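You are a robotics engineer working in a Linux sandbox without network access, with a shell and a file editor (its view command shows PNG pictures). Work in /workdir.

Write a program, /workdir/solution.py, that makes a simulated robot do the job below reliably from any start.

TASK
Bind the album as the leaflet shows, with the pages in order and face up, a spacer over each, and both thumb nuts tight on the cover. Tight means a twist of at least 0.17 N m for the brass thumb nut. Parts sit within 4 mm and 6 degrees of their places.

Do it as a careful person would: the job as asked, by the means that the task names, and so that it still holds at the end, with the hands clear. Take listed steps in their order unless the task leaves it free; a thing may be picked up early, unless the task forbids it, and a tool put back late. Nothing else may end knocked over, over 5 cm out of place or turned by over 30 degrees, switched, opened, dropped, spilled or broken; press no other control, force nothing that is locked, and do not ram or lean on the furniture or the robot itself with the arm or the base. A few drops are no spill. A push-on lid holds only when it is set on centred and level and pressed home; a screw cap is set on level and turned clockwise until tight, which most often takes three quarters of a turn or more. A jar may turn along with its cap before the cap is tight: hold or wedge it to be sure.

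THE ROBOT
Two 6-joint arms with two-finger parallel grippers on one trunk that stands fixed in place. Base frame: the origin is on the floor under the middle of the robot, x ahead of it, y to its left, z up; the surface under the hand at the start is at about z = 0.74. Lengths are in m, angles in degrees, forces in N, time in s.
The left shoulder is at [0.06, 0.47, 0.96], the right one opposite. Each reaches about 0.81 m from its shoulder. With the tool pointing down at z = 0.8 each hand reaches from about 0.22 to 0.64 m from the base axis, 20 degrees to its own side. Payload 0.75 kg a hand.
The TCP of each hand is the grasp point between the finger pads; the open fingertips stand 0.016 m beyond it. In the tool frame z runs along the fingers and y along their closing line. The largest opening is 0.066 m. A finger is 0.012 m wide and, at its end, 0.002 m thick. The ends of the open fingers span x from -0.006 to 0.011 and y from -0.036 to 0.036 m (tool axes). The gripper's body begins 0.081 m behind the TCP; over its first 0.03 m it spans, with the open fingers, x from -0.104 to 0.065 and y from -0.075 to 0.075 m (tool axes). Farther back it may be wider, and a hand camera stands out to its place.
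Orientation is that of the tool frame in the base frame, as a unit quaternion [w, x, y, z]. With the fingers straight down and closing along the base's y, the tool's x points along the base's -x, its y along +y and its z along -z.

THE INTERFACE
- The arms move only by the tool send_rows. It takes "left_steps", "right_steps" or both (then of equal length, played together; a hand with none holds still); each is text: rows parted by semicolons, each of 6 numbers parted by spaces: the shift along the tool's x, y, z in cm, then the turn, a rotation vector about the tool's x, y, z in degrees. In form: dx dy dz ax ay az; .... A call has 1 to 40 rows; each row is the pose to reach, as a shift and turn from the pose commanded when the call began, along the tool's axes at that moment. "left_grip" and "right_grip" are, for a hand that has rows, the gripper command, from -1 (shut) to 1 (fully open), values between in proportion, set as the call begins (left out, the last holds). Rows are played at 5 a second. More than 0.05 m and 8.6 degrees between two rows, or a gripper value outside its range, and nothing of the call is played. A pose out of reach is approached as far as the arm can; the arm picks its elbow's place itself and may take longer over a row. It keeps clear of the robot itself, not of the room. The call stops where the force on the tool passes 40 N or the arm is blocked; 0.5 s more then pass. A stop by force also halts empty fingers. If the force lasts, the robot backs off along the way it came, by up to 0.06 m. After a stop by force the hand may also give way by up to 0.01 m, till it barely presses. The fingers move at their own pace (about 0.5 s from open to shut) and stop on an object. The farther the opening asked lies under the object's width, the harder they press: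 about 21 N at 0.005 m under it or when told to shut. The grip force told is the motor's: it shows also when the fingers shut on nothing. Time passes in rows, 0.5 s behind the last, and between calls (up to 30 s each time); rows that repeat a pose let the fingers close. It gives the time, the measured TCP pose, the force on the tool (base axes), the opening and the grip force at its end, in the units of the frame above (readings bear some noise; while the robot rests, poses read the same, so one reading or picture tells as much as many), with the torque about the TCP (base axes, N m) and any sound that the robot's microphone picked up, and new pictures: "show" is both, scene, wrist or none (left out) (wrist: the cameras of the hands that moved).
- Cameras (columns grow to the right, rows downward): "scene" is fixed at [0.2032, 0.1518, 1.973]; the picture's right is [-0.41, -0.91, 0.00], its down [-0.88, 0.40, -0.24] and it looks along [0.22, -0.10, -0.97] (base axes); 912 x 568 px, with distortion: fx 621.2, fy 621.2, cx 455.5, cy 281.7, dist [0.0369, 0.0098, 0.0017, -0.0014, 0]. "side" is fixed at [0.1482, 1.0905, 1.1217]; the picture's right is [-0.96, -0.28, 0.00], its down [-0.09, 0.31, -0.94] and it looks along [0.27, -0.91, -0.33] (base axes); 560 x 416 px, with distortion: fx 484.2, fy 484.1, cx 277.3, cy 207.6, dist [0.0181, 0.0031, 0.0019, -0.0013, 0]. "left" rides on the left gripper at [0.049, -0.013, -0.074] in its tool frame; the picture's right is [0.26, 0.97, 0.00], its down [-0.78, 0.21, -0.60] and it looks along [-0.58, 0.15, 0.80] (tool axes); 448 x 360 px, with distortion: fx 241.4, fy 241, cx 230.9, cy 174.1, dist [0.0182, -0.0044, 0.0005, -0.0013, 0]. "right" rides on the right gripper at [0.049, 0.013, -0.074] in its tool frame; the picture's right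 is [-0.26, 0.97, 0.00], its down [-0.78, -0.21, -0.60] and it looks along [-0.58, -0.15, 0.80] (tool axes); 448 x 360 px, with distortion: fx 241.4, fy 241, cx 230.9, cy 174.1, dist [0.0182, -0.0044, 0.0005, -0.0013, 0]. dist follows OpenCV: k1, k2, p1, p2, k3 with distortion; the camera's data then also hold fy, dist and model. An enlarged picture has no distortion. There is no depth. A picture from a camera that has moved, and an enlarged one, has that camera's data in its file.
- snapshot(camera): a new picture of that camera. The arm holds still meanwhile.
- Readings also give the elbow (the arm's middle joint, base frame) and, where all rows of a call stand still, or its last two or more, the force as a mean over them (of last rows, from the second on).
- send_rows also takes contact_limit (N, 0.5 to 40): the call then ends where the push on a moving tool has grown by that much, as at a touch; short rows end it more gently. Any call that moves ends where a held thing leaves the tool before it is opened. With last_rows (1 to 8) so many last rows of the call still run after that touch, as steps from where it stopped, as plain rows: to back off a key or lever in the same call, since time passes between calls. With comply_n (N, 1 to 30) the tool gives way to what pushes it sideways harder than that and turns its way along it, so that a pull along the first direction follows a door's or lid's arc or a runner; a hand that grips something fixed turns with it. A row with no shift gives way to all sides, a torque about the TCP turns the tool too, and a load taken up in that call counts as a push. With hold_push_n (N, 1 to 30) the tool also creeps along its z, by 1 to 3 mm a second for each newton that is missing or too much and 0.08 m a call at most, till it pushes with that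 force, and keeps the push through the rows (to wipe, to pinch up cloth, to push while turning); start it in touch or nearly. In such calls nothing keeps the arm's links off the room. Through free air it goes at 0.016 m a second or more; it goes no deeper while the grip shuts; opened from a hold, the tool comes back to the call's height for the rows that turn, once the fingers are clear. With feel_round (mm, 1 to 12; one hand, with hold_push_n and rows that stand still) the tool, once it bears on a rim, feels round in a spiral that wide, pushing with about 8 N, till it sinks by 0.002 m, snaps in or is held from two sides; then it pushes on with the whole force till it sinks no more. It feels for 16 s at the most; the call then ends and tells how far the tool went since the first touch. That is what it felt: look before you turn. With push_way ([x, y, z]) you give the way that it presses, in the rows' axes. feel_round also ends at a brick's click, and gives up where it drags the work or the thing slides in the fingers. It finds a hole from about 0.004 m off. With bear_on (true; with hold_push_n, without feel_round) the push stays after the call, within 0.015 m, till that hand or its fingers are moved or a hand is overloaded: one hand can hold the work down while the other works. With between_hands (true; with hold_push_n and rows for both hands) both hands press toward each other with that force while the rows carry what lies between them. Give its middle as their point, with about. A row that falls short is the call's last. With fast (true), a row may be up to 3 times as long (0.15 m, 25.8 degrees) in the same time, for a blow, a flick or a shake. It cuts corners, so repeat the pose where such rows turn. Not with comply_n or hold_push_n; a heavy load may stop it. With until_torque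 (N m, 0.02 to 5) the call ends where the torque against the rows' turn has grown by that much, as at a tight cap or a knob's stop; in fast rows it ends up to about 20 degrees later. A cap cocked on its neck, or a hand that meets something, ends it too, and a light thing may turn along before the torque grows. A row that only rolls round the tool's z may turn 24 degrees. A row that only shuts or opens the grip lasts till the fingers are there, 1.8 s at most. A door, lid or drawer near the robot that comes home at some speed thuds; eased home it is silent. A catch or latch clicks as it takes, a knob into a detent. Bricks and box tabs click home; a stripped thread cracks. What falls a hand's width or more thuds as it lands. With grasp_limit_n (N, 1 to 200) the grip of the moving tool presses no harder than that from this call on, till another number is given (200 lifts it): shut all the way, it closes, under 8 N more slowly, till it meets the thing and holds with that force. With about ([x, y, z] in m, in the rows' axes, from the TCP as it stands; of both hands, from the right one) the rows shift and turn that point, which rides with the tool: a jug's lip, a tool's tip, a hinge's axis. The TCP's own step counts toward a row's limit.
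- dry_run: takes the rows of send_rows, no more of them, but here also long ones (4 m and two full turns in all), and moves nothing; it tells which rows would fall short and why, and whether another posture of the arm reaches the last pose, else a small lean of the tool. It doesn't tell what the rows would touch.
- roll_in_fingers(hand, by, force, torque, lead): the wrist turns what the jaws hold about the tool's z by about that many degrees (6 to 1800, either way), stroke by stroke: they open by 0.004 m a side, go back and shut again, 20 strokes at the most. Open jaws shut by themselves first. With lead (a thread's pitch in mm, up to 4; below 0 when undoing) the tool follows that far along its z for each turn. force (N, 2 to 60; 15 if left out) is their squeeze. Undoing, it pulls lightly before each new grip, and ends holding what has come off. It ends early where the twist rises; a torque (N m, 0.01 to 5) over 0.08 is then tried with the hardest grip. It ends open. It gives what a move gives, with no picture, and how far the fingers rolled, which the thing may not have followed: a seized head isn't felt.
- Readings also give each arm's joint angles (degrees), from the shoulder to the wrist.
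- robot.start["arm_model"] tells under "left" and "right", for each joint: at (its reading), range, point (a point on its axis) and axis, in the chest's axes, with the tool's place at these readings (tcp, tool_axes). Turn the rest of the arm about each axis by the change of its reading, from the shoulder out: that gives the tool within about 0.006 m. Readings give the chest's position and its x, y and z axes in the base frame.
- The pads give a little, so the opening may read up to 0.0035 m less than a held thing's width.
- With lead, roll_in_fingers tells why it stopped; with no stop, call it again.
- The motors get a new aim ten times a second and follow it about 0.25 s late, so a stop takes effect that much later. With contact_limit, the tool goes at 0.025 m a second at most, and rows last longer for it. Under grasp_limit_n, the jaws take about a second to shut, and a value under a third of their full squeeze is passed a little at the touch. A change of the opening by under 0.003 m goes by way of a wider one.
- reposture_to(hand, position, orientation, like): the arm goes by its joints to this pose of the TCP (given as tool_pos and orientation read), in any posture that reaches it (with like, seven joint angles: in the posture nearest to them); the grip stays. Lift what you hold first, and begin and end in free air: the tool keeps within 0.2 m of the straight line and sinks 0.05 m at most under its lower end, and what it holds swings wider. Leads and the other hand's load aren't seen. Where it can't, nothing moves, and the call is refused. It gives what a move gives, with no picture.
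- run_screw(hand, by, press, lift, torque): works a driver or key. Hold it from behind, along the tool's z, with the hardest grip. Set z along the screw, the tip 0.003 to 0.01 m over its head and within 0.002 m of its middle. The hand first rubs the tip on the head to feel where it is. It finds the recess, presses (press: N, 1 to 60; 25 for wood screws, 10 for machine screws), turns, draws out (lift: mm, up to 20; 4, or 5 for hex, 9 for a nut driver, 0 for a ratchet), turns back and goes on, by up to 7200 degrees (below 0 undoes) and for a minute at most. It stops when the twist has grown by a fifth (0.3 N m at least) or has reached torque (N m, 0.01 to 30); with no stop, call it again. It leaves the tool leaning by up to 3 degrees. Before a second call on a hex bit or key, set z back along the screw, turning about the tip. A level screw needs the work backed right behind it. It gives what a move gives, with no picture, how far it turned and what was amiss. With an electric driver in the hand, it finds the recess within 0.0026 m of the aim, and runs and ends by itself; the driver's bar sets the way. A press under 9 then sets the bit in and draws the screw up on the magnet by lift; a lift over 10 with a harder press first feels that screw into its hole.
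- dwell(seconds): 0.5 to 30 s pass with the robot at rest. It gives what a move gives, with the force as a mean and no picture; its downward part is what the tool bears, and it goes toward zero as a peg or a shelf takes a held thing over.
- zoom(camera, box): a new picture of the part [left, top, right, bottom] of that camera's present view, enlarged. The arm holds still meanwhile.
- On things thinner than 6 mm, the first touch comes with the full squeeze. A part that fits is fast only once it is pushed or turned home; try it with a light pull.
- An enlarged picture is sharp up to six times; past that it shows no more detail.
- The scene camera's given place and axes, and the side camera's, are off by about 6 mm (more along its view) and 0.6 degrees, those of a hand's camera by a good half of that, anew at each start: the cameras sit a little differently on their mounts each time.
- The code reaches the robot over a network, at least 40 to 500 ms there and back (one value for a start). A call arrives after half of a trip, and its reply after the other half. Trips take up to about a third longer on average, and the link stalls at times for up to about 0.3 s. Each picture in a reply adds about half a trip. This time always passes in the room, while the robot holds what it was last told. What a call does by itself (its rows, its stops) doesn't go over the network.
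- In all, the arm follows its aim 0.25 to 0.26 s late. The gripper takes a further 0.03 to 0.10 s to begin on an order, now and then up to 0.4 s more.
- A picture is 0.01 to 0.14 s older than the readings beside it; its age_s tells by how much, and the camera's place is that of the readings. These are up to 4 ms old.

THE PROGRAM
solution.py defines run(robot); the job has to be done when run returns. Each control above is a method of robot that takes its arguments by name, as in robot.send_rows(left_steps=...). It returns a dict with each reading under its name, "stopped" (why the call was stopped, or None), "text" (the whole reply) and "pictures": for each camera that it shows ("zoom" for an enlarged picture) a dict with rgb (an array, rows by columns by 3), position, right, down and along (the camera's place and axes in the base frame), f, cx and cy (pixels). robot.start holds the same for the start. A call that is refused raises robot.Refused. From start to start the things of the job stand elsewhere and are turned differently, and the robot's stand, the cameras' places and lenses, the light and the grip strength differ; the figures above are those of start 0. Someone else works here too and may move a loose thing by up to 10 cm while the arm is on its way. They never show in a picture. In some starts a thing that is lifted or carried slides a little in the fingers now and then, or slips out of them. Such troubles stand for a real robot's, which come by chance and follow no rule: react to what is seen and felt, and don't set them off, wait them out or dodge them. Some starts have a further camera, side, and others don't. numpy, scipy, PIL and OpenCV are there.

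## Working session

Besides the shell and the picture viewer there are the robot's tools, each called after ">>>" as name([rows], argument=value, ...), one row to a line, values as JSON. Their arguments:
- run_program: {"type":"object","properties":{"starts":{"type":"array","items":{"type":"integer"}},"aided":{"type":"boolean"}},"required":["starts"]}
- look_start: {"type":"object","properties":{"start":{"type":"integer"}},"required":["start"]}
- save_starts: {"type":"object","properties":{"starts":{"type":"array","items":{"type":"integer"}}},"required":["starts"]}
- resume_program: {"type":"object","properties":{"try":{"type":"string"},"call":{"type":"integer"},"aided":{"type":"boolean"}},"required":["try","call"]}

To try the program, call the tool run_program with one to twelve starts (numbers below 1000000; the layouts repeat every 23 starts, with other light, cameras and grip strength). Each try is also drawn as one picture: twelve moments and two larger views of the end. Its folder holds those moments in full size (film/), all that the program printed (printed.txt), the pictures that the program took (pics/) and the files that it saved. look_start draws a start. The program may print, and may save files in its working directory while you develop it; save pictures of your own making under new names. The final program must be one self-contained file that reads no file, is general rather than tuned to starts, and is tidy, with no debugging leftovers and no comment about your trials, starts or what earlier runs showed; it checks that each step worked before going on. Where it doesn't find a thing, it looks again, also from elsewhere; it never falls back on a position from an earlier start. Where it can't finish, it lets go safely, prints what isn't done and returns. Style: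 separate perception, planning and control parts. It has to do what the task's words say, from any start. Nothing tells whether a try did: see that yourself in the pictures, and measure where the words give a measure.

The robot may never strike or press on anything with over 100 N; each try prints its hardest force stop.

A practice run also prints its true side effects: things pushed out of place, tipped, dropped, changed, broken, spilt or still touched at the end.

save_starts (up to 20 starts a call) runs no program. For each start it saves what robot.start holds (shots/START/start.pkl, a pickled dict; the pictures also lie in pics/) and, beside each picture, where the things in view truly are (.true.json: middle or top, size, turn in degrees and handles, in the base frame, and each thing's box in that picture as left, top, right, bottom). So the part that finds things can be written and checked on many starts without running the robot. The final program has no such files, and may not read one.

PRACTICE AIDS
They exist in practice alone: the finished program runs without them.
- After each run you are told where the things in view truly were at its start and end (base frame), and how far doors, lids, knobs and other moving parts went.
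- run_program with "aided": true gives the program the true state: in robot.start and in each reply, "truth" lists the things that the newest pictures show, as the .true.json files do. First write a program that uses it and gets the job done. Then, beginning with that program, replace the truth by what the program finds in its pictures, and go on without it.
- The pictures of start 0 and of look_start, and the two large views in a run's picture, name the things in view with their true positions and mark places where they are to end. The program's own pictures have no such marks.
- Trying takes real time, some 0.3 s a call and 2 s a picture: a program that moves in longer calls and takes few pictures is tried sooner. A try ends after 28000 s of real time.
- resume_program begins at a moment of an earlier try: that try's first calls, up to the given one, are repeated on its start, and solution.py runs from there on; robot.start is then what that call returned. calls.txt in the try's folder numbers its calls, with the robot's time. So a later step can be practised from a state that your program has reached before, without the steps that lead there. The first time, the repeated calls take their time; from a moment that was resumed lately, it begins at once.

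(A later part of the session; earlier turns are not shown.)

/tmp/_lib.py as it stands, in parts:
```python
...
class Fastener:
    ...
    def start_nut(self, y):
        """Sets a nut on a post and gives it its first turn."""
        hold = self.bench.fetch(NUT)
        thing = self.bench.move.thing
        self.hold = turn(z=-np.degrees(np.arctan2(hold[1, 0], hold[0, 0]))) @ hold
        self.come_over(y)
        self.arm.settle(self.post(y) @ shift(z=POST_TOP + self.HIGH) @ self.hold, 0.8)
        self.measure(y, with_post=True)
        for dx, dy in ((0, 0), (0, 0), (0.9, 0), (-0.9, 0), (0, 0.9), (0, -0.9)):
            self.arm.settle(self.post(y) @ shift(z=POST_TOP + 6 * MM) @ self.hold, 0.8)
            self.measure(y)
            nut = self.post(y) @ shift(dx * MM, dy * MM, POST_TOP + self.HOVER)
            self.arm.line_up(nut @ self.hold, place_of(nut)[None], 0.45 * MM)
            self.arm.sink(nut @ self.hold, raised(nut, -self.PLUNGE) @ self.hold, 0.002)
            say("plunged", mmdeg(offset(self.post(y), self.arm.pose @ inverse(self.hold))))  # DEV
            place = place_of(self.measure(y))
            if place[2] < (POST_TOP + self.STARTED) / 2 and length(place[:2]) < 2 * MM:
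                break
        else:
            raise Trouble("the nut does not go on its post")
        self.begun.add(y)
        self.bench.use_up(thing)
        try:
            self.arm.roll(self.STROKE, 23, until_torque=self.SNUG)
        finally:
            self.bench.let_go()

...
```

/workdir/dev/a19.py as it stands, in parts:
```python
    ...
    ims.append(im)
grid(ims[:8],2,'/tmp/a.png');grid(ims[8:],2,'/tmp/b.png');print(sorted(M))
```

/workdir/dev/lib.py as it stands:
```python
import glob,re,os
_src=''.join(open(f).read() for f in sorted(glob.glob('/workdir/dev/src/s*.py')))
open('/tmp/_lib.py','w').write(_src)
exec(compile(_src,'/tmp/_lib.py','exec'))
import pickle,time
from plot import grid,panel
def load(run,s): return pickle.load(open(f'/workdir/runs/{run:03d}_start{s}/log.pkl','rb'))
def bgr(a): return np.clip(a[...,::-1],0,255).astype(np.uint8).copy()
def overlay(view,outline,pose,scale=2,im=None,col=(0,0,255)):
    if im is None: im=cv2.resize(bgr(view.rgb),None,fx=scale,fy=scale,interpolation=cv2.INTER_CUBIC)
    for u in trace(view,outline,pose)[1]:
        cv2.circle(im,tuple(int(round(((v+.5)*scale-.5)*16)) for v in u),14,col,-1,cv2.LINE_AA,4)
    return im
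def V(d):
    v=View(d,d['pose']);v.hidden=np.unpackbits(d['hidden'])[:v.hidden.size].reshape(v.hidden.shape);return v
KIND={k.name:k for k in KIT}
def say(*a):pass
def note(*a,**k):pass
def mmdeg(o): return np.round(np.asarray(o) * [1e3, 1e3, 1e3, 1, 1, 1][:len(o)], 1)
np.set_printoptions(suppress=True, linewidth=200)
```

View /workdir/runs/035_start0/film.png

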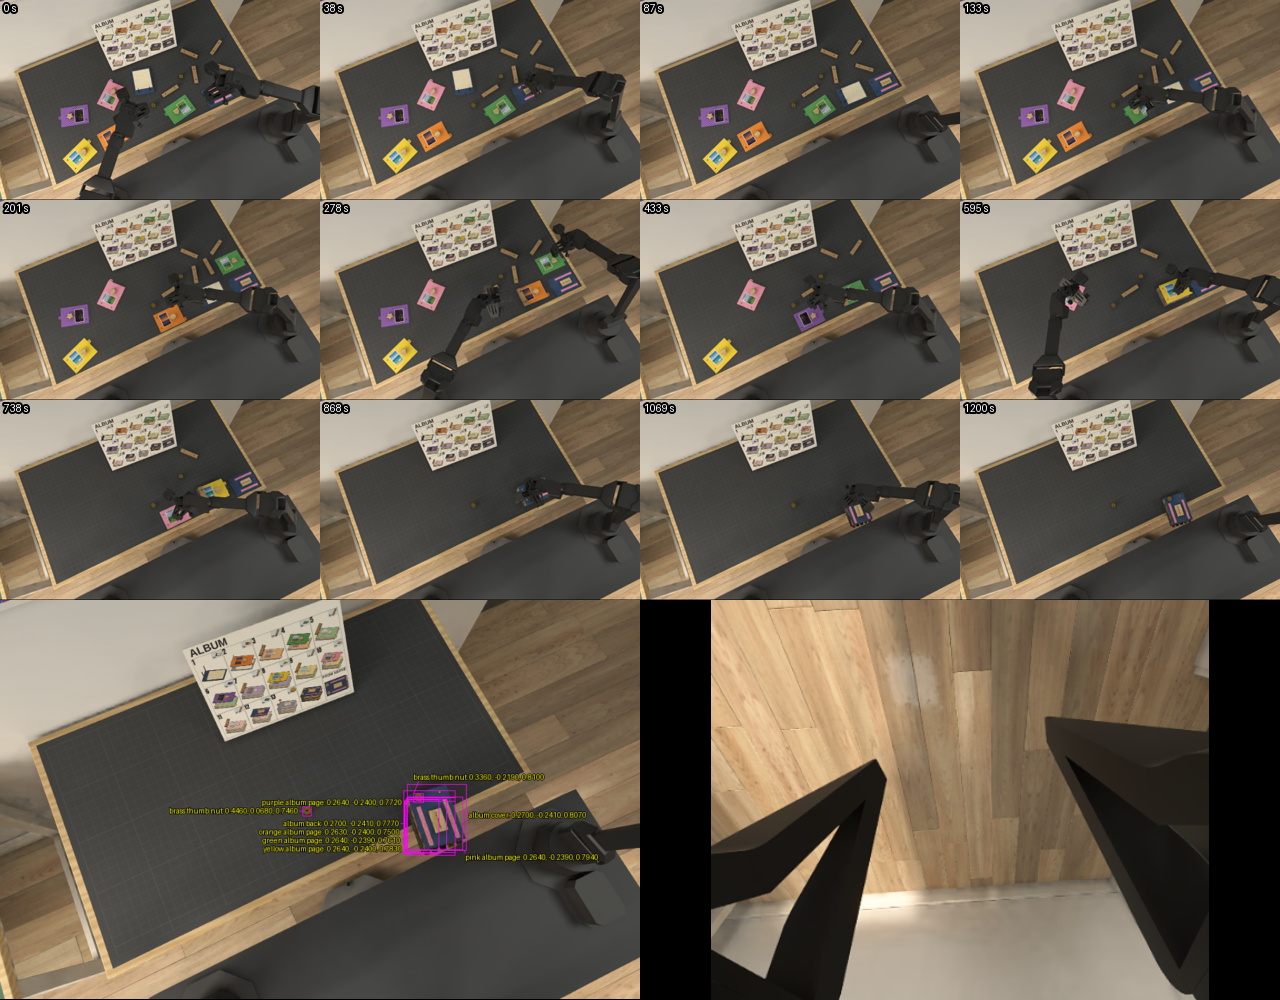

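```bash
cd /workdir; for s in 0 1 2 3; do echo == $s; awk '/CHECKPOINT fastening/{f=1} f' runs/035_start$s/say.txt | grep -E "stroke|TROUBLE|short|CHECK|cover share|stopped.*(force|left)|gripped 0.0[0-1]|gripped 0.0[3-9]" | cut -c1-130 | head -48; done
```

```text
== 0
[341] CHECKPOINT fastening a nut
[349] cover share 0.81 [-0.1  4.4 -0.7  0.1 -0.1 -0.7]
[351] cover share 0.67 [-0.7 -0.1  0.8 -0.5  0.1 -0.3]
[353] cover share 0.65 [-0.8  0.6  1.  -0.2 -1.4  1.9]
[356] cover share 0.57 [-1.   0.6 -2.2 -0.   0.2  0.5]
[362] stroke  False 299 0.0228 [-0.08, 0.14, 0.12] z 67.5
[368] stroke  False 299 0.0226 [0.02, -0.04, 0.13] z 66.9
[374] stroke  False 299 0.0214 [0.04, 0.07, 0.06] z 66.2
[380] stroke  False 298 0.023 [0.03, -0.02, 0.12] z 65.6
[386] stroke  False 298 0.0214 [0.04, 0.08, 0.11] z 64.9
[392] stroke  False 298 0.0228 [0.06, 0.02, 0.11] z 64.2
[397] stroke  False 299 0.0214 [0.04, 0.1, 0.21] z 63.9
[403] stroke  True 239 0.0228 [-0.04, 0.06, -0.09] z 63.9
[409] stroke snug True 37 0.0216 [-0.02, 0.09, -0.18] z 63.9
[416] stroke snug True 27 0.0213 [0.06, 0.04, -0.15] z 63.9
[422] stroke snug True 28 0.0214 [-0.07, 0.05, -0.18] z 63.9
[430] stroke snug True 26 0.0213 [0.04, -0.03, -0.14] z 63.9
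[436] stroke snug True 33 0.0218 [-0.02, 0.09, -0.19] z 63.9
[442] stroke snug True 29 0.0214 [-0.01, -0.02, -0.08] z 63.9
[448] stroke snug True 32 0.0209 [-0.08, 0.08, -0.14] z 63.9
[454] stroke snug True 34 0.0214 [-0.01, 0.11, -0.2] z 63.9
[455] TROUBLE fastening a nut the nut does not get tight 
[459] cover share 0.32 [ 5.2 -0.6  3.3  0.1 -0.   3.2]
[459] TROUBLE fastening a nut the album is not where it was 
[463] cover share 0.37 [ 6.7  0.2  2.3  0.  -0.1  2.6]
[463] TROUBLE fastening a nut the album is not where it was 
[467] cover share 0.36 [ 5.7  0.   4.2  0.  -0.   2.8]
[467] TROUBLE fastening a nut the album is not where it was 
[471] cover share 0.36 [ 5.4  0.2  3.8  0.1 -0.1  3. ]
[471] TROUBLE fastening a nut the album is not where it was 
[475] cover share 0.32 [ 4.9 -0.7  4.4  0.1  0.   2.8]
[475] TROUBLE fastening a nut the album is not where it was 
== 1
[511] CHECKPOINT fastening a nut
[518] TROUBLE fastening a nut the fingers missed the nut 
[527] TROUBLE fastening a nut the fingers missed the nut 
[536] TROUBLE fastening a nut the fingers missed the nut 
[547] cover share 0.83 [ 0.2  0.2 -0.9  0.1 -0.1 -0.7]
[549] cover share 0.69 [-0.2 -0.3  0.3 -0.6 -0.7 -0.5]
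[551] cover share 0.71 [-0.3  0.1  1.9  0.1 -0.2  1. ]
[554] cover share 0.64 [-0.1 -0.3 -1.   0.1 -0.9  0.8]
[556] cover share 0.69 [-0.4  0.2 -0.3  0.1 -0.6  0.4]
[561] cover share 0.65 [-0.6 -0.4 -0.1  0.5 -0.7  0.6]
[568] stroke  False 298 0.0225 [0.11, 0.15, 0.09] z 68.5
[574] stroke  False 299 0.0225 [0.02, 0.23, 0.13] z 67.9
[580] stroke  False 298 0.0212 [0.08, 0.16, 0.13] z 67.2
[586] stroke  False 298 0.0228 [0.14, -0.01, 0.12] z 66.6
[592] stroke  False 298 0.0223 [0.11, 0.08, 0.11] z 65.9
[598] stroke  False 298 0.0212 [0.09, 0.19, 0.09] z 65.2
[604] stroke  False 298 0.0228 [0.04, -0.05, 0.13] z 64.9
[609] stroke  True 53 0.0212 [-0.12, 0.06, -0.25] z 64.9
[615] stroke snug True 41 0.0214 [0.0, -0.11, -0.17] z 64.9
[621] stroke snug True 9 0.0219 [-0.03, 0.1, -0.04] z 64.9
[622] CHECKPOINT fastening a nut
[625] short right t: 1627.5
right hand out of reach, approached as far as the arm can: row 1 (row 1: the arm would meet the robot's body; short by 0.012 m and
[625] TROUBLE fastening a nut the right arm fell short 
[633] TROUBLE fastening a nut the fingers missed the nut 
[642] TROUBLE fastening a nut the fingers missed the nut 
[652] cover share 0.41 [12.2  9.  -0.2  0.  -0.   3.2]
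[652] TROUBLE fastening a nut the album is not where it was 
[665] cover share 0.36 [-3.2 -5.7 -0.2 -0.   0.  -6.3]
[665] TROUBLE fastening a nut the album is not where it was 
[678] cover share 0.38 [-8.2 -7.4 -0.5 -0.   0.  -0.8]
[678] TROUBLE fastening a nut the album is not where it was 
== 2
[350] CHECKPOINT fastening a nut
[358] cover share 0.79 [-0.2  2.6 -0.7 -0.1  0.  -1. ]
[360] cover share 0.65 [-0.7 -0.2 -0.1 -0.9 -0.2  1.5]
[362] cover share 0.60 [ 0.1  0.   0.2 -0.3 -0.2  0.4]
[366] cover share 0.61 [-0.1 -0.5 -0.  -0.1 -0.1 -0. ]
[373] stroke  False 299 0.0211 [-0.07, -0.08, 0.04] z 67.9
[379] stroke  False 299 0.0226 [-0.01, 0.04, 0.1] z 67.2
[385] stroke  False 298 0.0222 [-0.12, 0.14, 0.07] z 66.5
[391] stroke  False 299 0.0215 [-0.22, -0.02, 0.09] z 65.9
[397] stroke  False 299 0.0226 [0.0, 0.03, 0.05] z 65.2
[403] stroke  False 298 0.0222 [0.06, -0.06, 0.11] z 64.6
[409] stroke  True 207 0.0211 [-0.03, 0.04, -0.24] z 64.3
[416] stroke snug False 80 0.0222 [-0.31, 0.08, 0.2] z 64.3
[417] TROUBLE fastening a nut the nut turns on without getting tight 
[421] cover share 0.76 [-7.  -0.  -0.2 -0.3 -0.4  1.9]
[428] stroke  True 195 0.0215 [0.06, -0.01, -0.17] z 65.0
[435] stroke snug True 16 0.0215 [0.08, 0.0, -0.15] z 64.5
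[442] stroke snug True 12 0.0215 [0.01, 0.02, -0.12] z 64.5
[448] stroke snug True 15 0.0215 [0.07, -0.01, -0.14] z 64.5
[454] stroke snug True 16 0.0215 [0.01, 0.0, -0.13] z 64.4
[461] stroke snug True 15 0.0215 [-0.02, 0.02, -0.1] z 64.4
[467] stroke snug True 17 0.0215 [0.0, 0.06, -0.14] z 64.4
[473] stroke snug True 14 0.0215 [0.11, 0.01, -0.14] z 64.3
[479] stroke snug True 16 0.0215 [0.07, 0.0, -0.16] z 64.3
[485] stroke snug True 18 0.0215 [0.03, -0.07, -0.13] z 64.3
[491] stroke snug True 19 0.0215 [0.03, -0.09, -0.12] z 64.2
[497] stroke snug True 14 0.0215 [0.07, 0.01, -0.15] z 64.2
[503] stroke snug True 15 0.0215 [0.04, 0.04, -0.16] z 64.1
[509] stroke snug True 22 0.0215 [-0.05, 0.05, -0.13] z 64.1
[516] stroke snug True 18 0.0215 [0.05, -0.07, -0.14] z 64.1
[523] stroke snug True 18 0.0215 [0.08, 0.0, -0.09] z 64.1
[524] TROUBLE fastening a nut the nut does not get tight 
[529] cover share 0.37 [-9.8  0.7 -0.8 -0.  -0.  -4.6]
[529] TROUBLE fastening a nut the album is not where it was 
[533] cover share 0.33 [-5.5  4.6 -3.4 -0.   0.   1.7]
[533] TROUBLE fastening a nut the album is not where it was 
[537] cover share 0.33 [-8.1  1.3 -3.2  0.   0.1 -4.5]
[537] TROUBLE fastening a nut the album is not where it was 
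[541] cover share 0.32 [-9.   1.8 -3.  -0.   0.  -4.7]
[541] TROUBLE fastening a nut the album is not where it was 
== 3
[413] CHECKPOINT fastening a nut
[420] TROUBLE fastening a nut the fingers missed the nut 
[432] cover share 0.89 [-1.3 -0.2 -1.  -0.2 -0.2 -0.3]
[434] cover share 0.70 [-0.1  0.1  0.5 -0.6 -0.4 -0.3]
[436] cover share 0.77 [ 0.5  0.2 -2.7 -1.4 -2.   0.2]
[440] cover share 0.75 [-1.3 -0.1  1.8 -1.7  0.1  1. ]
[449] stroke  False 298 0.0228 [0.09, 0.0, 0.13] z 67.2
[456] stroke  False 298 0.0213 [-0.03, 0.16, 0.13] z 66.6
[462] stroke  False 298 0.0228 [0.05, -0.06, 0.13] z 65.9
[470] stroke  False 299 0.0213 [0.05, -0.03, 0.13] z 65.3
[478] stroke  False 299 0.0222 [-0.05, 0.03, 0.1] z 64.6
[485] stroke  False 298 0.0228 [0.03, -0.04, 0.13] z 63.9
[491] stroke  False 299 0.0213 [-0.06, 0.16, 0.21] z 63.6
[497] stroke  True 81 0.0 [-0.04, 0.02, 0.02] z 63.6
[500] TROUBLE fastening a nut the nut is not on its post 
[505] cover share 0.47 [-12.4  -5.2  -3.   -0.1   0.  -13.5]
[528] cover share 0.34 [ 2.8 -1.2  1.3  0.1 -0.  -0.8]
[528] TROUBLE fastening a nut the album is not where it was 
[543] cover share 0.32 [ 4.9 -5.3 -3.7  0.   0.  -6. ]
[543] TROUBLE fastening a nut the album is not where it was 
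[558] cover share 0.38 [ 3.7  0.1 -8.   0.1  0.2 -0.3]
[558] TROUBLE fastening a nut the album is not where it was 
[573] cover share 0.38 [ 3.3  0.5 -7.6  0.2  0.1  0.1]
[573] TROUBLE fastening a nut the album is not where it was 
```

```bash
cd /workdir/dev; cat > d1.py <<'EOF'
from lib import *
import sys
run,s=int(sys.argv[1]),int(sys.argv[2])
L=load(run,s);n=0;out=[];last=-9
for tag,d in L:
    if tag=='call':
        n+=1
        if 'until_torque' in d['kw']: want=n
    if tag=='nut' and 'want' in dir() and want:
        v=V(d['view']);im=cv2.resize(bgr(v.rgb),(320,257));cv2.putText(im,str(n),(5,20),0,.7,(0,255,255),2);out.append(im);want=0
print(len(out))
out=out[:20];out+=[0*out[0]]*(-len(out)%5)
cv2.imwrite('/tmp/a.png',np.vstack([np.hstack(out[i:i+5]) for i in range(0,len(out),5)]))
EOF
python d1.py 35 0
```

```text
16
```

View /tmp/a.png

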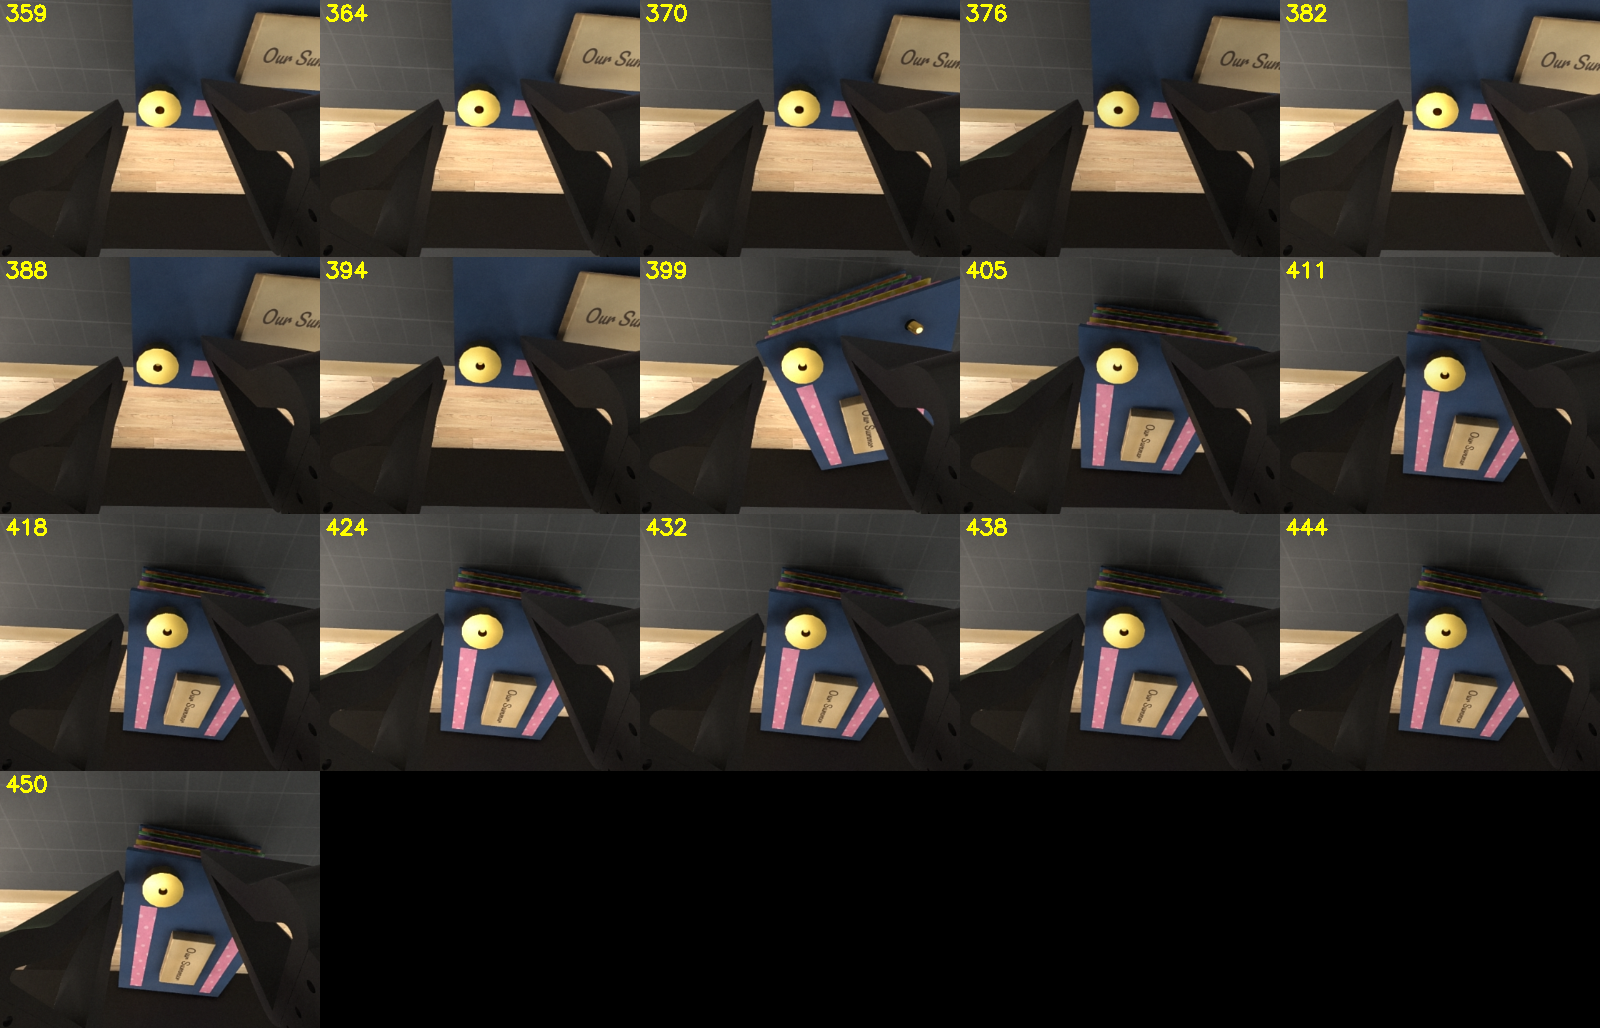

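```bash
cd /workdir; ls runs | tail -32 | tr '\n' ' '; for r in runs/029* runs/030*; do echo == $r; (cat $r/say.txt 2>/dev/null || cat $r/printed.txt) | grep -v settle | tail -32 | cut -c1-220; done
```

```text
024_start2 025_start2 026_start2 027_start2 028_start2 029_start2 030_start2 031_start23 031_start24 031_start25 031_start26 031_start27 031_start28 031_start29 031_start30 031_start31 031_start32 031_start33 031_start34 032_start15 032_start17 032_start18 032_start9 033_start15 033_start17 033_start18 034_start15 034_start18 035_start0 035_start1 035_start2 035_start3 == runs/029_start2
[423] raised [ 0.4  1.3 67.6 -0.1  0.5 -0. ] [-0.4, -0.2, -1.5] [0.06, -0.02, -0.05] q6 -129.92 lag 0.05 0.0343 0.0 t 930.5 6 ["right joints allow a turn about the tool's z of: [300.0, -40.0]"]
[424] shut [ 0.8  0.7 67.7 -0.2  0.4 -0.2] [0.7, 2.5, 0.3] [-0.3, -0.02, -0.07] q6 -129.80 lag -0.07 0.0215 32.7 t 931.9 11 ["right joints allow a turn about the tool's z of: [300.0, -40.0]"]
[424] CHECKPOINT regrip
[425] stopped right stopped in row 13 (right hand): the torque grew by the amount asked; the commanded pose is now the measured one
[425] T 0.12 [  0.5   1.9  67.3  -0.1   0.9 -45.9] [-1.0, 0.5, 1.2] [0.11, -0.05, -0.17] q6 -83.86 lag -0.00 0.0211 32.8 t 938.6 47 ["right joints allow a turn about the tool's z of: [260.0, -90.0]", 'stopped in row 13 (
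[426] [([0.352, -0.196, 0.777], -94.0), ([0.509, 0.096, 0.746], -37.0), ([0.324, -0.132, 0.811], 113.0)]
[427] dwell [  0.4   1.9  67.4  -0.1   1.  -45.7] [-0.7, 0.4, -0.2] [0.06, -0.06, -0.08] q6 -84.16 lag 0.30 0.0211 33.4 t 939.9 55 []
[428] unload [  0.4   1.9  67.4  -0.2   1.  -43.5] [1.7, 1.7, 0.9] [-0.16, 0.24, -0.21] q6 -86.50 lag -0.37 0.0211 33.3 t 940.7 59 ["right joints allow a turn about the tool's z of: [260.0, -80.0]"]
[429] stopped right stopped in row 8 (right hand): the torque grew by the amount asked; the commanded pose is now the measured one
[429] T 0.20 [ -0.1   1.9  66.7  -0.3   1.2 -65.7] [0.6, 0.9, 0.6] [0.06, -0.04, -0.24] q6 -64.13 lag 0.00 0.0211 32.8 t 944.0 77 ["right joints allow a turn about the tool's z of: [240.0, -110.0]", 'stopped in row 8 (ri
[430] [([0.352, -0.195, 0.777], -94.0), ([0.509, 0.096, 0.746], -37.0), ([0.325, -0.131, 0.811], 94.0)]
[431] dwell [ -0.1   1.9  66.7  -0.3   1.2 -65.4] [0.0, 1.0, -0.2] [0.02, 0.0, -0.1] q6 -64.45 lag 0.32 0.0211 33.2 t 945.3 84 []
[432] unload [ -0.    2.   66.7  -0.3   1.3 -62.9] [-0.1, 1.3, 0.2] [-0.09, 0.23, -0.27] q6 -66.96 lag -0.18 0.0211 32.9 t 946.1 90 ["right joints allow a turn about the tool's z of: [240.0, -100.0]"]
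[433] stopped right stopped in row 7 (right hand): the torque grew by the amount asked; the commanded pose is now the measured one
[433] T 0.28 [ -2.3   2.2  66.1  -0.7   1.8 -80.4] [-1.4, 0.1, -0.4] [0.05, 0.0, -0.25] q6 -49.49 lag 0.00 0.0211 33.4 t 949.1 108 ["right joints allow a turn about the tool's z of: [220.0, -120.0]", 'stopped in row 7 (r
[434] [([0.351, -0.193, 0.777], -96.0), ([0.509, 0.096, 0.746], -37.0), ([0.326, -0.128, 0.811], 80.0)]
[435] dwell [ -2.2   2.1  66.1  -0.7   1.8 -80. ] [-0.6, 0.7, 0.6] [0.09, 0.0, -0.13] q6 -49.82 lag 0.32 0.0211 33.2 t 950.4 116 []
[436] unload [ -2.3   2.3  66.1  -0.5   1.9 -77.9] [-0.5, 2.6, 1.6] [-0.11, 0.15, -0.3] q6 -51.80 lag -0.70 0.0211 33.6 t 951.2 122 ["right joints allow a turn about the tool's z of: [220.0, -120.0]"]
[437] stopped right stopped in row 6 (right hand): the torque grew by the amount asked; the commanded pose is now the measured one
[437] T 0.36 [ -5.1   3.2  65.7  -1.    2.7 -95. ] [-2.0, -1.6, 0.2] [0.09, 0.0, -0.12] q6 -34.52 lag -0.00 0.0215 33.4 t 953.9 136 ["right joints allow a turn about the tool's z of: [210.0, -140.0]", 'stopped in row 6 (
[438] [([0.349, -0.192, 0.777], -99.0), ([0.509, 0.096, 0.746], -37.0), ([0.327, -0.126, 0.811], 68.0)]
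[439] dwell [ -5.1   3.2  65.8  -1.    2.7 -94.9] [-1.2, -1.4, -1.0] [0.08, -0.02, -0.07] q6 -34.61 lag 0.08 0.0215 33.0 t 955.1 143 []
[440] unload [ -5.5   3.3  65.8  -1.    2.8 -92.2] [0.0, 0.8, 1.0] [-0.07, 0.13, -0.22] q6 -37.36 lag -0.17 0.0211 33.2 t 956.0 148 ["right joints allow a turn about the tool's z of: [210.0, -130.0]"]
[441] stopped right stopped in row 18 (right hand): the torque grew by the amount asked; the commanded pose is now the measured one
[441] T 0.45 [ -13.6   -0.9   64.5   -4.4    2.9 -159.1] [-2.8, -1.4, 0.2] [0.28, 0.03, -0.17] q6 30.30 lag -0.00 0.0203 32.8 t 962.5 180 ["right joints allow a turn about the tool's z of: [140.0, -200.0]", 'stopped in r
[442] [([0.343, -0.185, 0.777], -108.0), ([0.509, 0.096, 0.746], -37.0), ([0.332, -0.116, 0.811], 47.0)]
[443] dwell [ -13.5   -1.    64.5   -4.3    2.9 -158.8] [-2.3, -1.2, 0.4] [0.05, 0.01, -0.09] q6 30.07 lag 0.23 0.0203 32.6 t 963.8 185 []
[444] unload [ -13.6   -1.1   64.5   -4.4    2.8 -156.6] [0.3, 0.8, -0.3] [0.06, 0.15, -0.24] q6 27.70 lag -0.40 0.0203 32.8 t 964.7 188 ["right joints allow a turn about the tool's z of: [140.0, -200.0]"]
[444] real 188.43647456169128
== runs/030_start2
[425] before cmd-q [-0.   -0.99 -0.43 -0.11 -0.11 -0.48] band [-0.27 -1.77 -0.83 -0.13 -0.11 -0.29] [ 0.27 -0.41  0.06  0.17  0.13  0.29]
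[426] stopped right stopped in row 4 (right hand): the torque grew by the amount asked; the commanded pose is now the measured one
[426] fast [  1.9   0.6  67.8  -0.4   0.2 -52.7] [-0.2, -0.6, -0.8] [0.0, -0.01, -0.2] q6 -77.19 0.0211 t 934.9 16
[427] [([0.352, -0.197, 0.777], -94.0), ([0.509, 0.096, 0.746], -37.0), ([0.324, -0.133, 0.811], 106.0)]
[428] open [  2.4   0.1  67.8  -0.5  -0.1 -52.3] [-2.1, -0.5, -0.2] [-0.02, 0.02, -0.09] q6 -77.61 0.0343 t 936.2 21
[428] open cmd-q [ 0.03 -1.13 -0.32 -0.05 -0.27  0.42] band [-0.27 -1.77 -0.83 -0.14 -0.11 -0.29] [ 0.27 -0.41  0.06  0.17  0.14  0.29]
[429] up cmd-q [ 0.   -2.15 -0.76 -0.1   0.09  0.57] band [-0.27 -1.75 -0.85 -0.14 -0.1  -0.29] [ 0.27 -0.4   0.05  0.17  0.15  0.29]
[430] down cmd-q [ 0.04 -0.5  -0.16  0.05  0.19  0.16] band [-0.27 -1.76 -0.84 -0.14 -0.1  -0.29] [ 0.27 -0.41  0.06  0.17  0.15  0.29]
[431] 0.4348296539458545
[432] post True 0.72 [ 5.5 -2.8  0.7  2.9] [-6.7 -0.4  2.1  0.3  0.  -4.4]
[433] real 30.388230085372925
```

```bash
cd /workdir; grep -v settle runs/035_start1/say.txt | grep -B7 -A1 TROUBLE | cut -c1-190 | head -100
```

```text
[30] map 14 of 14 []
[30] move back right tilt 33  [0.481 0.028] -> (array([ 0.43, -0.25]), -60)
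[32] look right back grid True quality 1.91 moved [ 4.7 -7.4  0.1  0.1 -0.   0. ] err [6.9 3.  0.8 0.1]
[33] look right back grid True quality 1.89 moved [ 0.1 -0.5 -0.   0.  -0.  -0.1] err [6.7 2.9 0.7 0.2]
[35] grasp off [-0.3  0.7  2.   0.  -0.2  0.1]
[36] closed 0.0041 33.0 off [ 1.   1.   2.6  0.3 -0.2  0.1]
[37] stopped right stopped in row 9 (right hand): the held thing left the tool; the commanded pose is now the measured one
[37] TROUBLE setting out the back the right arm was stopped in row 9 (right hand): the held thing left the tool; the commanded pose is now the measured one 
[44] map 14 of 14 [('nut', np.float64(0.62))]
--
[89] post True [-2.2 -1.3  5.   4.6] [-0.3 -0.9 -0.2  0.3  0.1  0.1]
[90] sight orange page share 0.98 0.99 rel [-2.2  1.6 82.2 -0.7  0.5  0. ] surprise [-1.9  0.3 -4.1 -0.7  0.6  0.3] album [0.1 0.4 0.3 0.1]
[92] sight orange page share 0.99 1.00 rel [-0.   0.2 81.3  0.3 -0.3  0.1] surprise [ 0.4  1.8  2.4  0.2 -0.2  0. ] album [ 0.1 -0.1 -0.  -0. ]
[98] sight orange page share 0.96 0.98 rel [-0.   0.7 68.   0.2  0.   0.1] surprise [-0.  -0.   0.1  0.  -0.1 -0.1] album [-0.   0.1 -0.2 -0. ]
[100] sight orange page share 0.95 0.94 rel [-0.8  0.6 20.   0.   6.1  0.4] surprise [-0.3 -3.2 10.1 -0.2  6.1  0.9] album [ 2.6  1.1 -0.3 -0.4]
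[104] album share 0.57
[104] sight orange page share 0.73 0.94 rel [-4.5 -0.3  9.2 -1.1  0.8 -0.7] surprise [-4.5 -0.3  4.2 -1.1  0.8 -0.7] album [4.5 2.5 0.1 0. ]
[104] TROUBLE threading the orange page the orange page does not lie on the stack 
[111] post True [-2.2 -1.4  5.1  4.6] [ 0.3 -1.9 -0.8 -0.2  0.1  0.7]
--
[229] look left purple page grid True quality 1.72 moved [ 0.5 -0.1  0.4 -0.1 -0.1 -0.1] err [ 0.6 -2.5  1.1  6.4]
[231] grasp off [-0.3 -0.8  1.   0.1  0.1 -0.1]
[232] closed 0.0329 32.6 off [ 0.7 -0.4  0.9  0.1 -0.2 -0.2]
[234] placed 0.0329 [ 1.8  0.6  0.5 -0.  -0.2  0.4]
[236] move purple page right tilt 10  [0.32  0.074] -> None
[239] look right purple page grid True quality 1.80 moved [11.6  3.9  0.  -0.1  0.1  1.7] err [ 6.9  3.4  1.2 -0.1]
[240] look right purple page grid True quality 0.77 moved [-108.3  -31.     0.1    0.     0.2  179.4] err [ 7.1  3.5  1.2 -0.1]
[240] TROUBLE threading the purple page the purple page is not where it was 
[245] map 9 of 9 []
--
[464] look right cover grid True quality 1.73 moved [-1.8  1.5 -0.2 -0.   0.1  0.1] err [-0.8  2.  -1.5 -1.3]
[466] grasp off [-1.6 -1.1 -0.  -0.2  0.4 -0.1]
[467] closed 0.0329 33.1 off [-0.2 -0.7 -0.1 -0.2  0.1 -0.1]
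[469] sight cover share 0.91 0.67 rel [-0.3 -0.2 87.  -0.3  0.8 -0. ] surprise [ 0.3  1.   0.8 -0.3  1.   0.1] album [ 0.5 -0.1 -0.2  0. ]
[471] sight cover share 0.88 0.63 rel [ 0.4  0.2 77.3 -0.  -0.8  0.1] surprise [ 1.1 -0.  -0.5  0.1 -0.7  0.2] album [-0.6  0.4  0.5 -0.2]
[482] album share 0.58
[482] sight cover share 0.49 0.58 rel [-8.7  0.5 68.8  0.6  4.1  0.8] surprise [-8.4  0.  -0.4  0.3  4.2  0.8] album [-1.2 -1.4  0.3  0.4]
[482] TROUBLE threading the cover the cover is not in the hand as it should be 
[484] stopped right stopped in row 3 (right hand): the force on the tool passed its limit at 72 N (the readings are from after the stop); the commanded pose is now the measured one
--
[511] sight cover share 0.94 0.68 rel [ 0.1  0.3 59.2  0.   0.8 -0.1] surprise [ 0.1  0.3 -0.8  0.   0.8 -0.1] album [-0.2  0.   0.2 -0.1]
[511] CHECKPOINT fastening a nut
[511] move nut right tilt 0  [ 0.228 -0.155] -> None
[514] look right nut grid True quality 1.46 moved [  7.6 -10.7  -0.    0.    0.    0.2] err [ 3.8  3.   1.1 -0.8]
[515] look right nut grid True quality 1.56 moved [-0.6 -0.1  0.1  0.  -0.  -0.2] err [ 3.6  3.   1.  -1. ]
[517] grasp off [-0.3  1.9 31.8 -0.1  0.5 -0. ]
[518] closed 0.0 26.1 off [-0.4  1.8 31.2 -0.1  0.4 -0. ]
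[518] TROUBLE fastening a nut the fingers missed the nut 
[522] move nut right tilt 0  [ 0.235 -0.166] -> None
[523] look right nut grid True quality 1.54 moved [ 0.9 -0.3 -0.1 -0.  -0.  -0. ] err [ 2.6  3.1  0.7 -0.7]
[524] look right nut grid True quality 1.58 moved [-0.6  0.   0.   0.  -0.   0.1] err [ 2.7  3.1  0.9 -0.8]
[526] grasp off [ 1.3 -0.9 33.5 -0.1 -0.1 -0.3]
[527] closed 0.0 26.1 off [ 0.9 -0.6 32.6 -0.  -0.2 -0.3]
[527] TROUBLE fastening a nut the fingers missed the nut 
[531] move nut right tilt 0  [ 0.235 -0.166] -> None
[532] look right nut grid True quality 1.52 moved [ 0.7  0.1 -0.   0.   0.  -0. ] err [ 2.8  3.1  0.8 -0.8]
[533] look right nut grid True quality 1.57 moved [-0.6 -0.3 -0.  -0.  -0.   0.2] err [ 2.2  3.   0.7 -0.8]
[535] grasp off [ 0.9 -0.8 28.2 -0.4 -0.1 -0.2]
[536] closed 0.0 22.5 off [ 0.8 -0.9 27.7 -0.4 -0.1 -0.2]
[536] TROUBLE fastening a nut the fingers missed the nut 
[540] move nut right tilt 0  [ 0.345 -0.02 ] -> None
--
right_joint angles: [61.2, 18.4, 0.0, 118.3, -3.0, 45.6, -43.3]
right_elbow: [0.133, -0.337, 1.2261]
right hand out of reach, approached as far as the arm can: row 1 (row 1: the arm would meet the robot's body; short by 0.012 m and 1.0 degrees)
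right joints allow a turn about the tool's z of: [210.0, -130.0]
chest position: [0.0001, -0.0001, 0.9599]
chest axes: [[1.0, 0.0, 0.0], [0.0, 1.0, 0.0], [0.0, 0.0, 1.0]]
stops so far: 1, the hardest at 72 N
[625] TROUBLE fastening a nut the right arm fell short 
[628] move nut right tilt 0  [ 0.235 -0.166] -> None
[629] look right nut grid True quality 1.51 moved [ 0.5 -0.1 -0.  -0.   0.  -0.1] err [ 2.5  3.1  0.8 -0.7]
[630] look right nut grid True quality 1.63 moved [-0.2 -0.4  0.   0.  -0.  -0.3] err [ 2.9  2.7  0.5 -1. ]
[632] grasp off [ 0.1 -0.8 21.4 -0.2 -0.2  0. ]
[633] closed 0.0 25.9 off [-0.9 -2.9 19.9 -0.8 -0.1  0. ]
[633] TROUBLE fastening a nut the fingers missed the nut 
[637] move nut right tilt 0  [ 0.236 -0.167] -> None
[638] look right nut grid True quality 1.41 moved [-0.5 -0.8  0.  -0.   0.  -0.3] err [ 4.2  1.7  0.3 -0.9]
[639] look right nut grid True quality 1.34 moved [-2.7  3.7  0.   0.   0.   0.1] err [ 5.8  4.6  2.3 -0.5]
[641] grasp off [ 3.7 -4.3 30.2  2.5  1.7  0. ]
[642] closed 0.0 25.2 off [ 2.4 -6.8 28.3  1.8  2.1  0.1]
[642] TROUBLE fastening a nut the fingers missed the nut 
[646] move nut right tilt 0  [ 0.233 -0.164] -> None
[647] look right nut grid True quality 1.49 moved [ 3.3 -2.7  0.  -0.  -0.  -0. ] err [ 2.5  3.1  0.8 -0.7]
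[648] look right nut grid True quality 1.63 moved [-0.1 -0.2 -0.  -0.   0.  -0.2] err [ 2.3  2.8  0.5 -1.1]
[650] grasp off [ 0.  -0.9 -0.4 -0.1  0.2 -0.2]
[651] closed 0.0228 33.3 off [ 1.3  0.5 -0.7  0.2  0.   0. ]
[652] cover share 0.41 [12.2  9.  -0.2  0.  -0.   3.2]
[652] TROUBLE fastening a nut the album is not where it was 
[654] placed 0.0228 [-0.4 -1.2  1.4 -0.3 -0.  -0.1]
[659] move nut right tilt 0  [ 0.236 -0.167] -> None
[660] look right nut grid True quality 1.51 moved [-0.9 -1.5 -0.  -0.   0.   0.1] err [ 2.2  3.1  0.7 -0.7]
[661] look right nut grid True quality 1.60 moved [-0.4 -0.4 -0.   0.   0.  -0.3] err [ 1.8  2.7  0.4 -1. ]
[663] grasp off [ 0.3  1.   2.1  0.  -0.2 -0.3]
[664] closed 0.0228 32.4 off [ 0.4  1.   1.4  0.4 -0.   0.1]
[665] cover share 0.36 [-3.2 -5.7 -0.2 -0.   0.  -6.3]
[665] TROUBLE fastening a nut the album is not where it was 
[667] placed 0.0225 [ 0.7 -1.5  2.  -0.3  0.  -0.1]
[672] move nut right tilt 0  [ 0.234 -0.169] -> None
[673] look right nut grid True quality 1.49 moved [ 0.6 -1.5 -0.  -0.  -0.   0. ] err [ 1.9  3.   0.5 -0.8]
```

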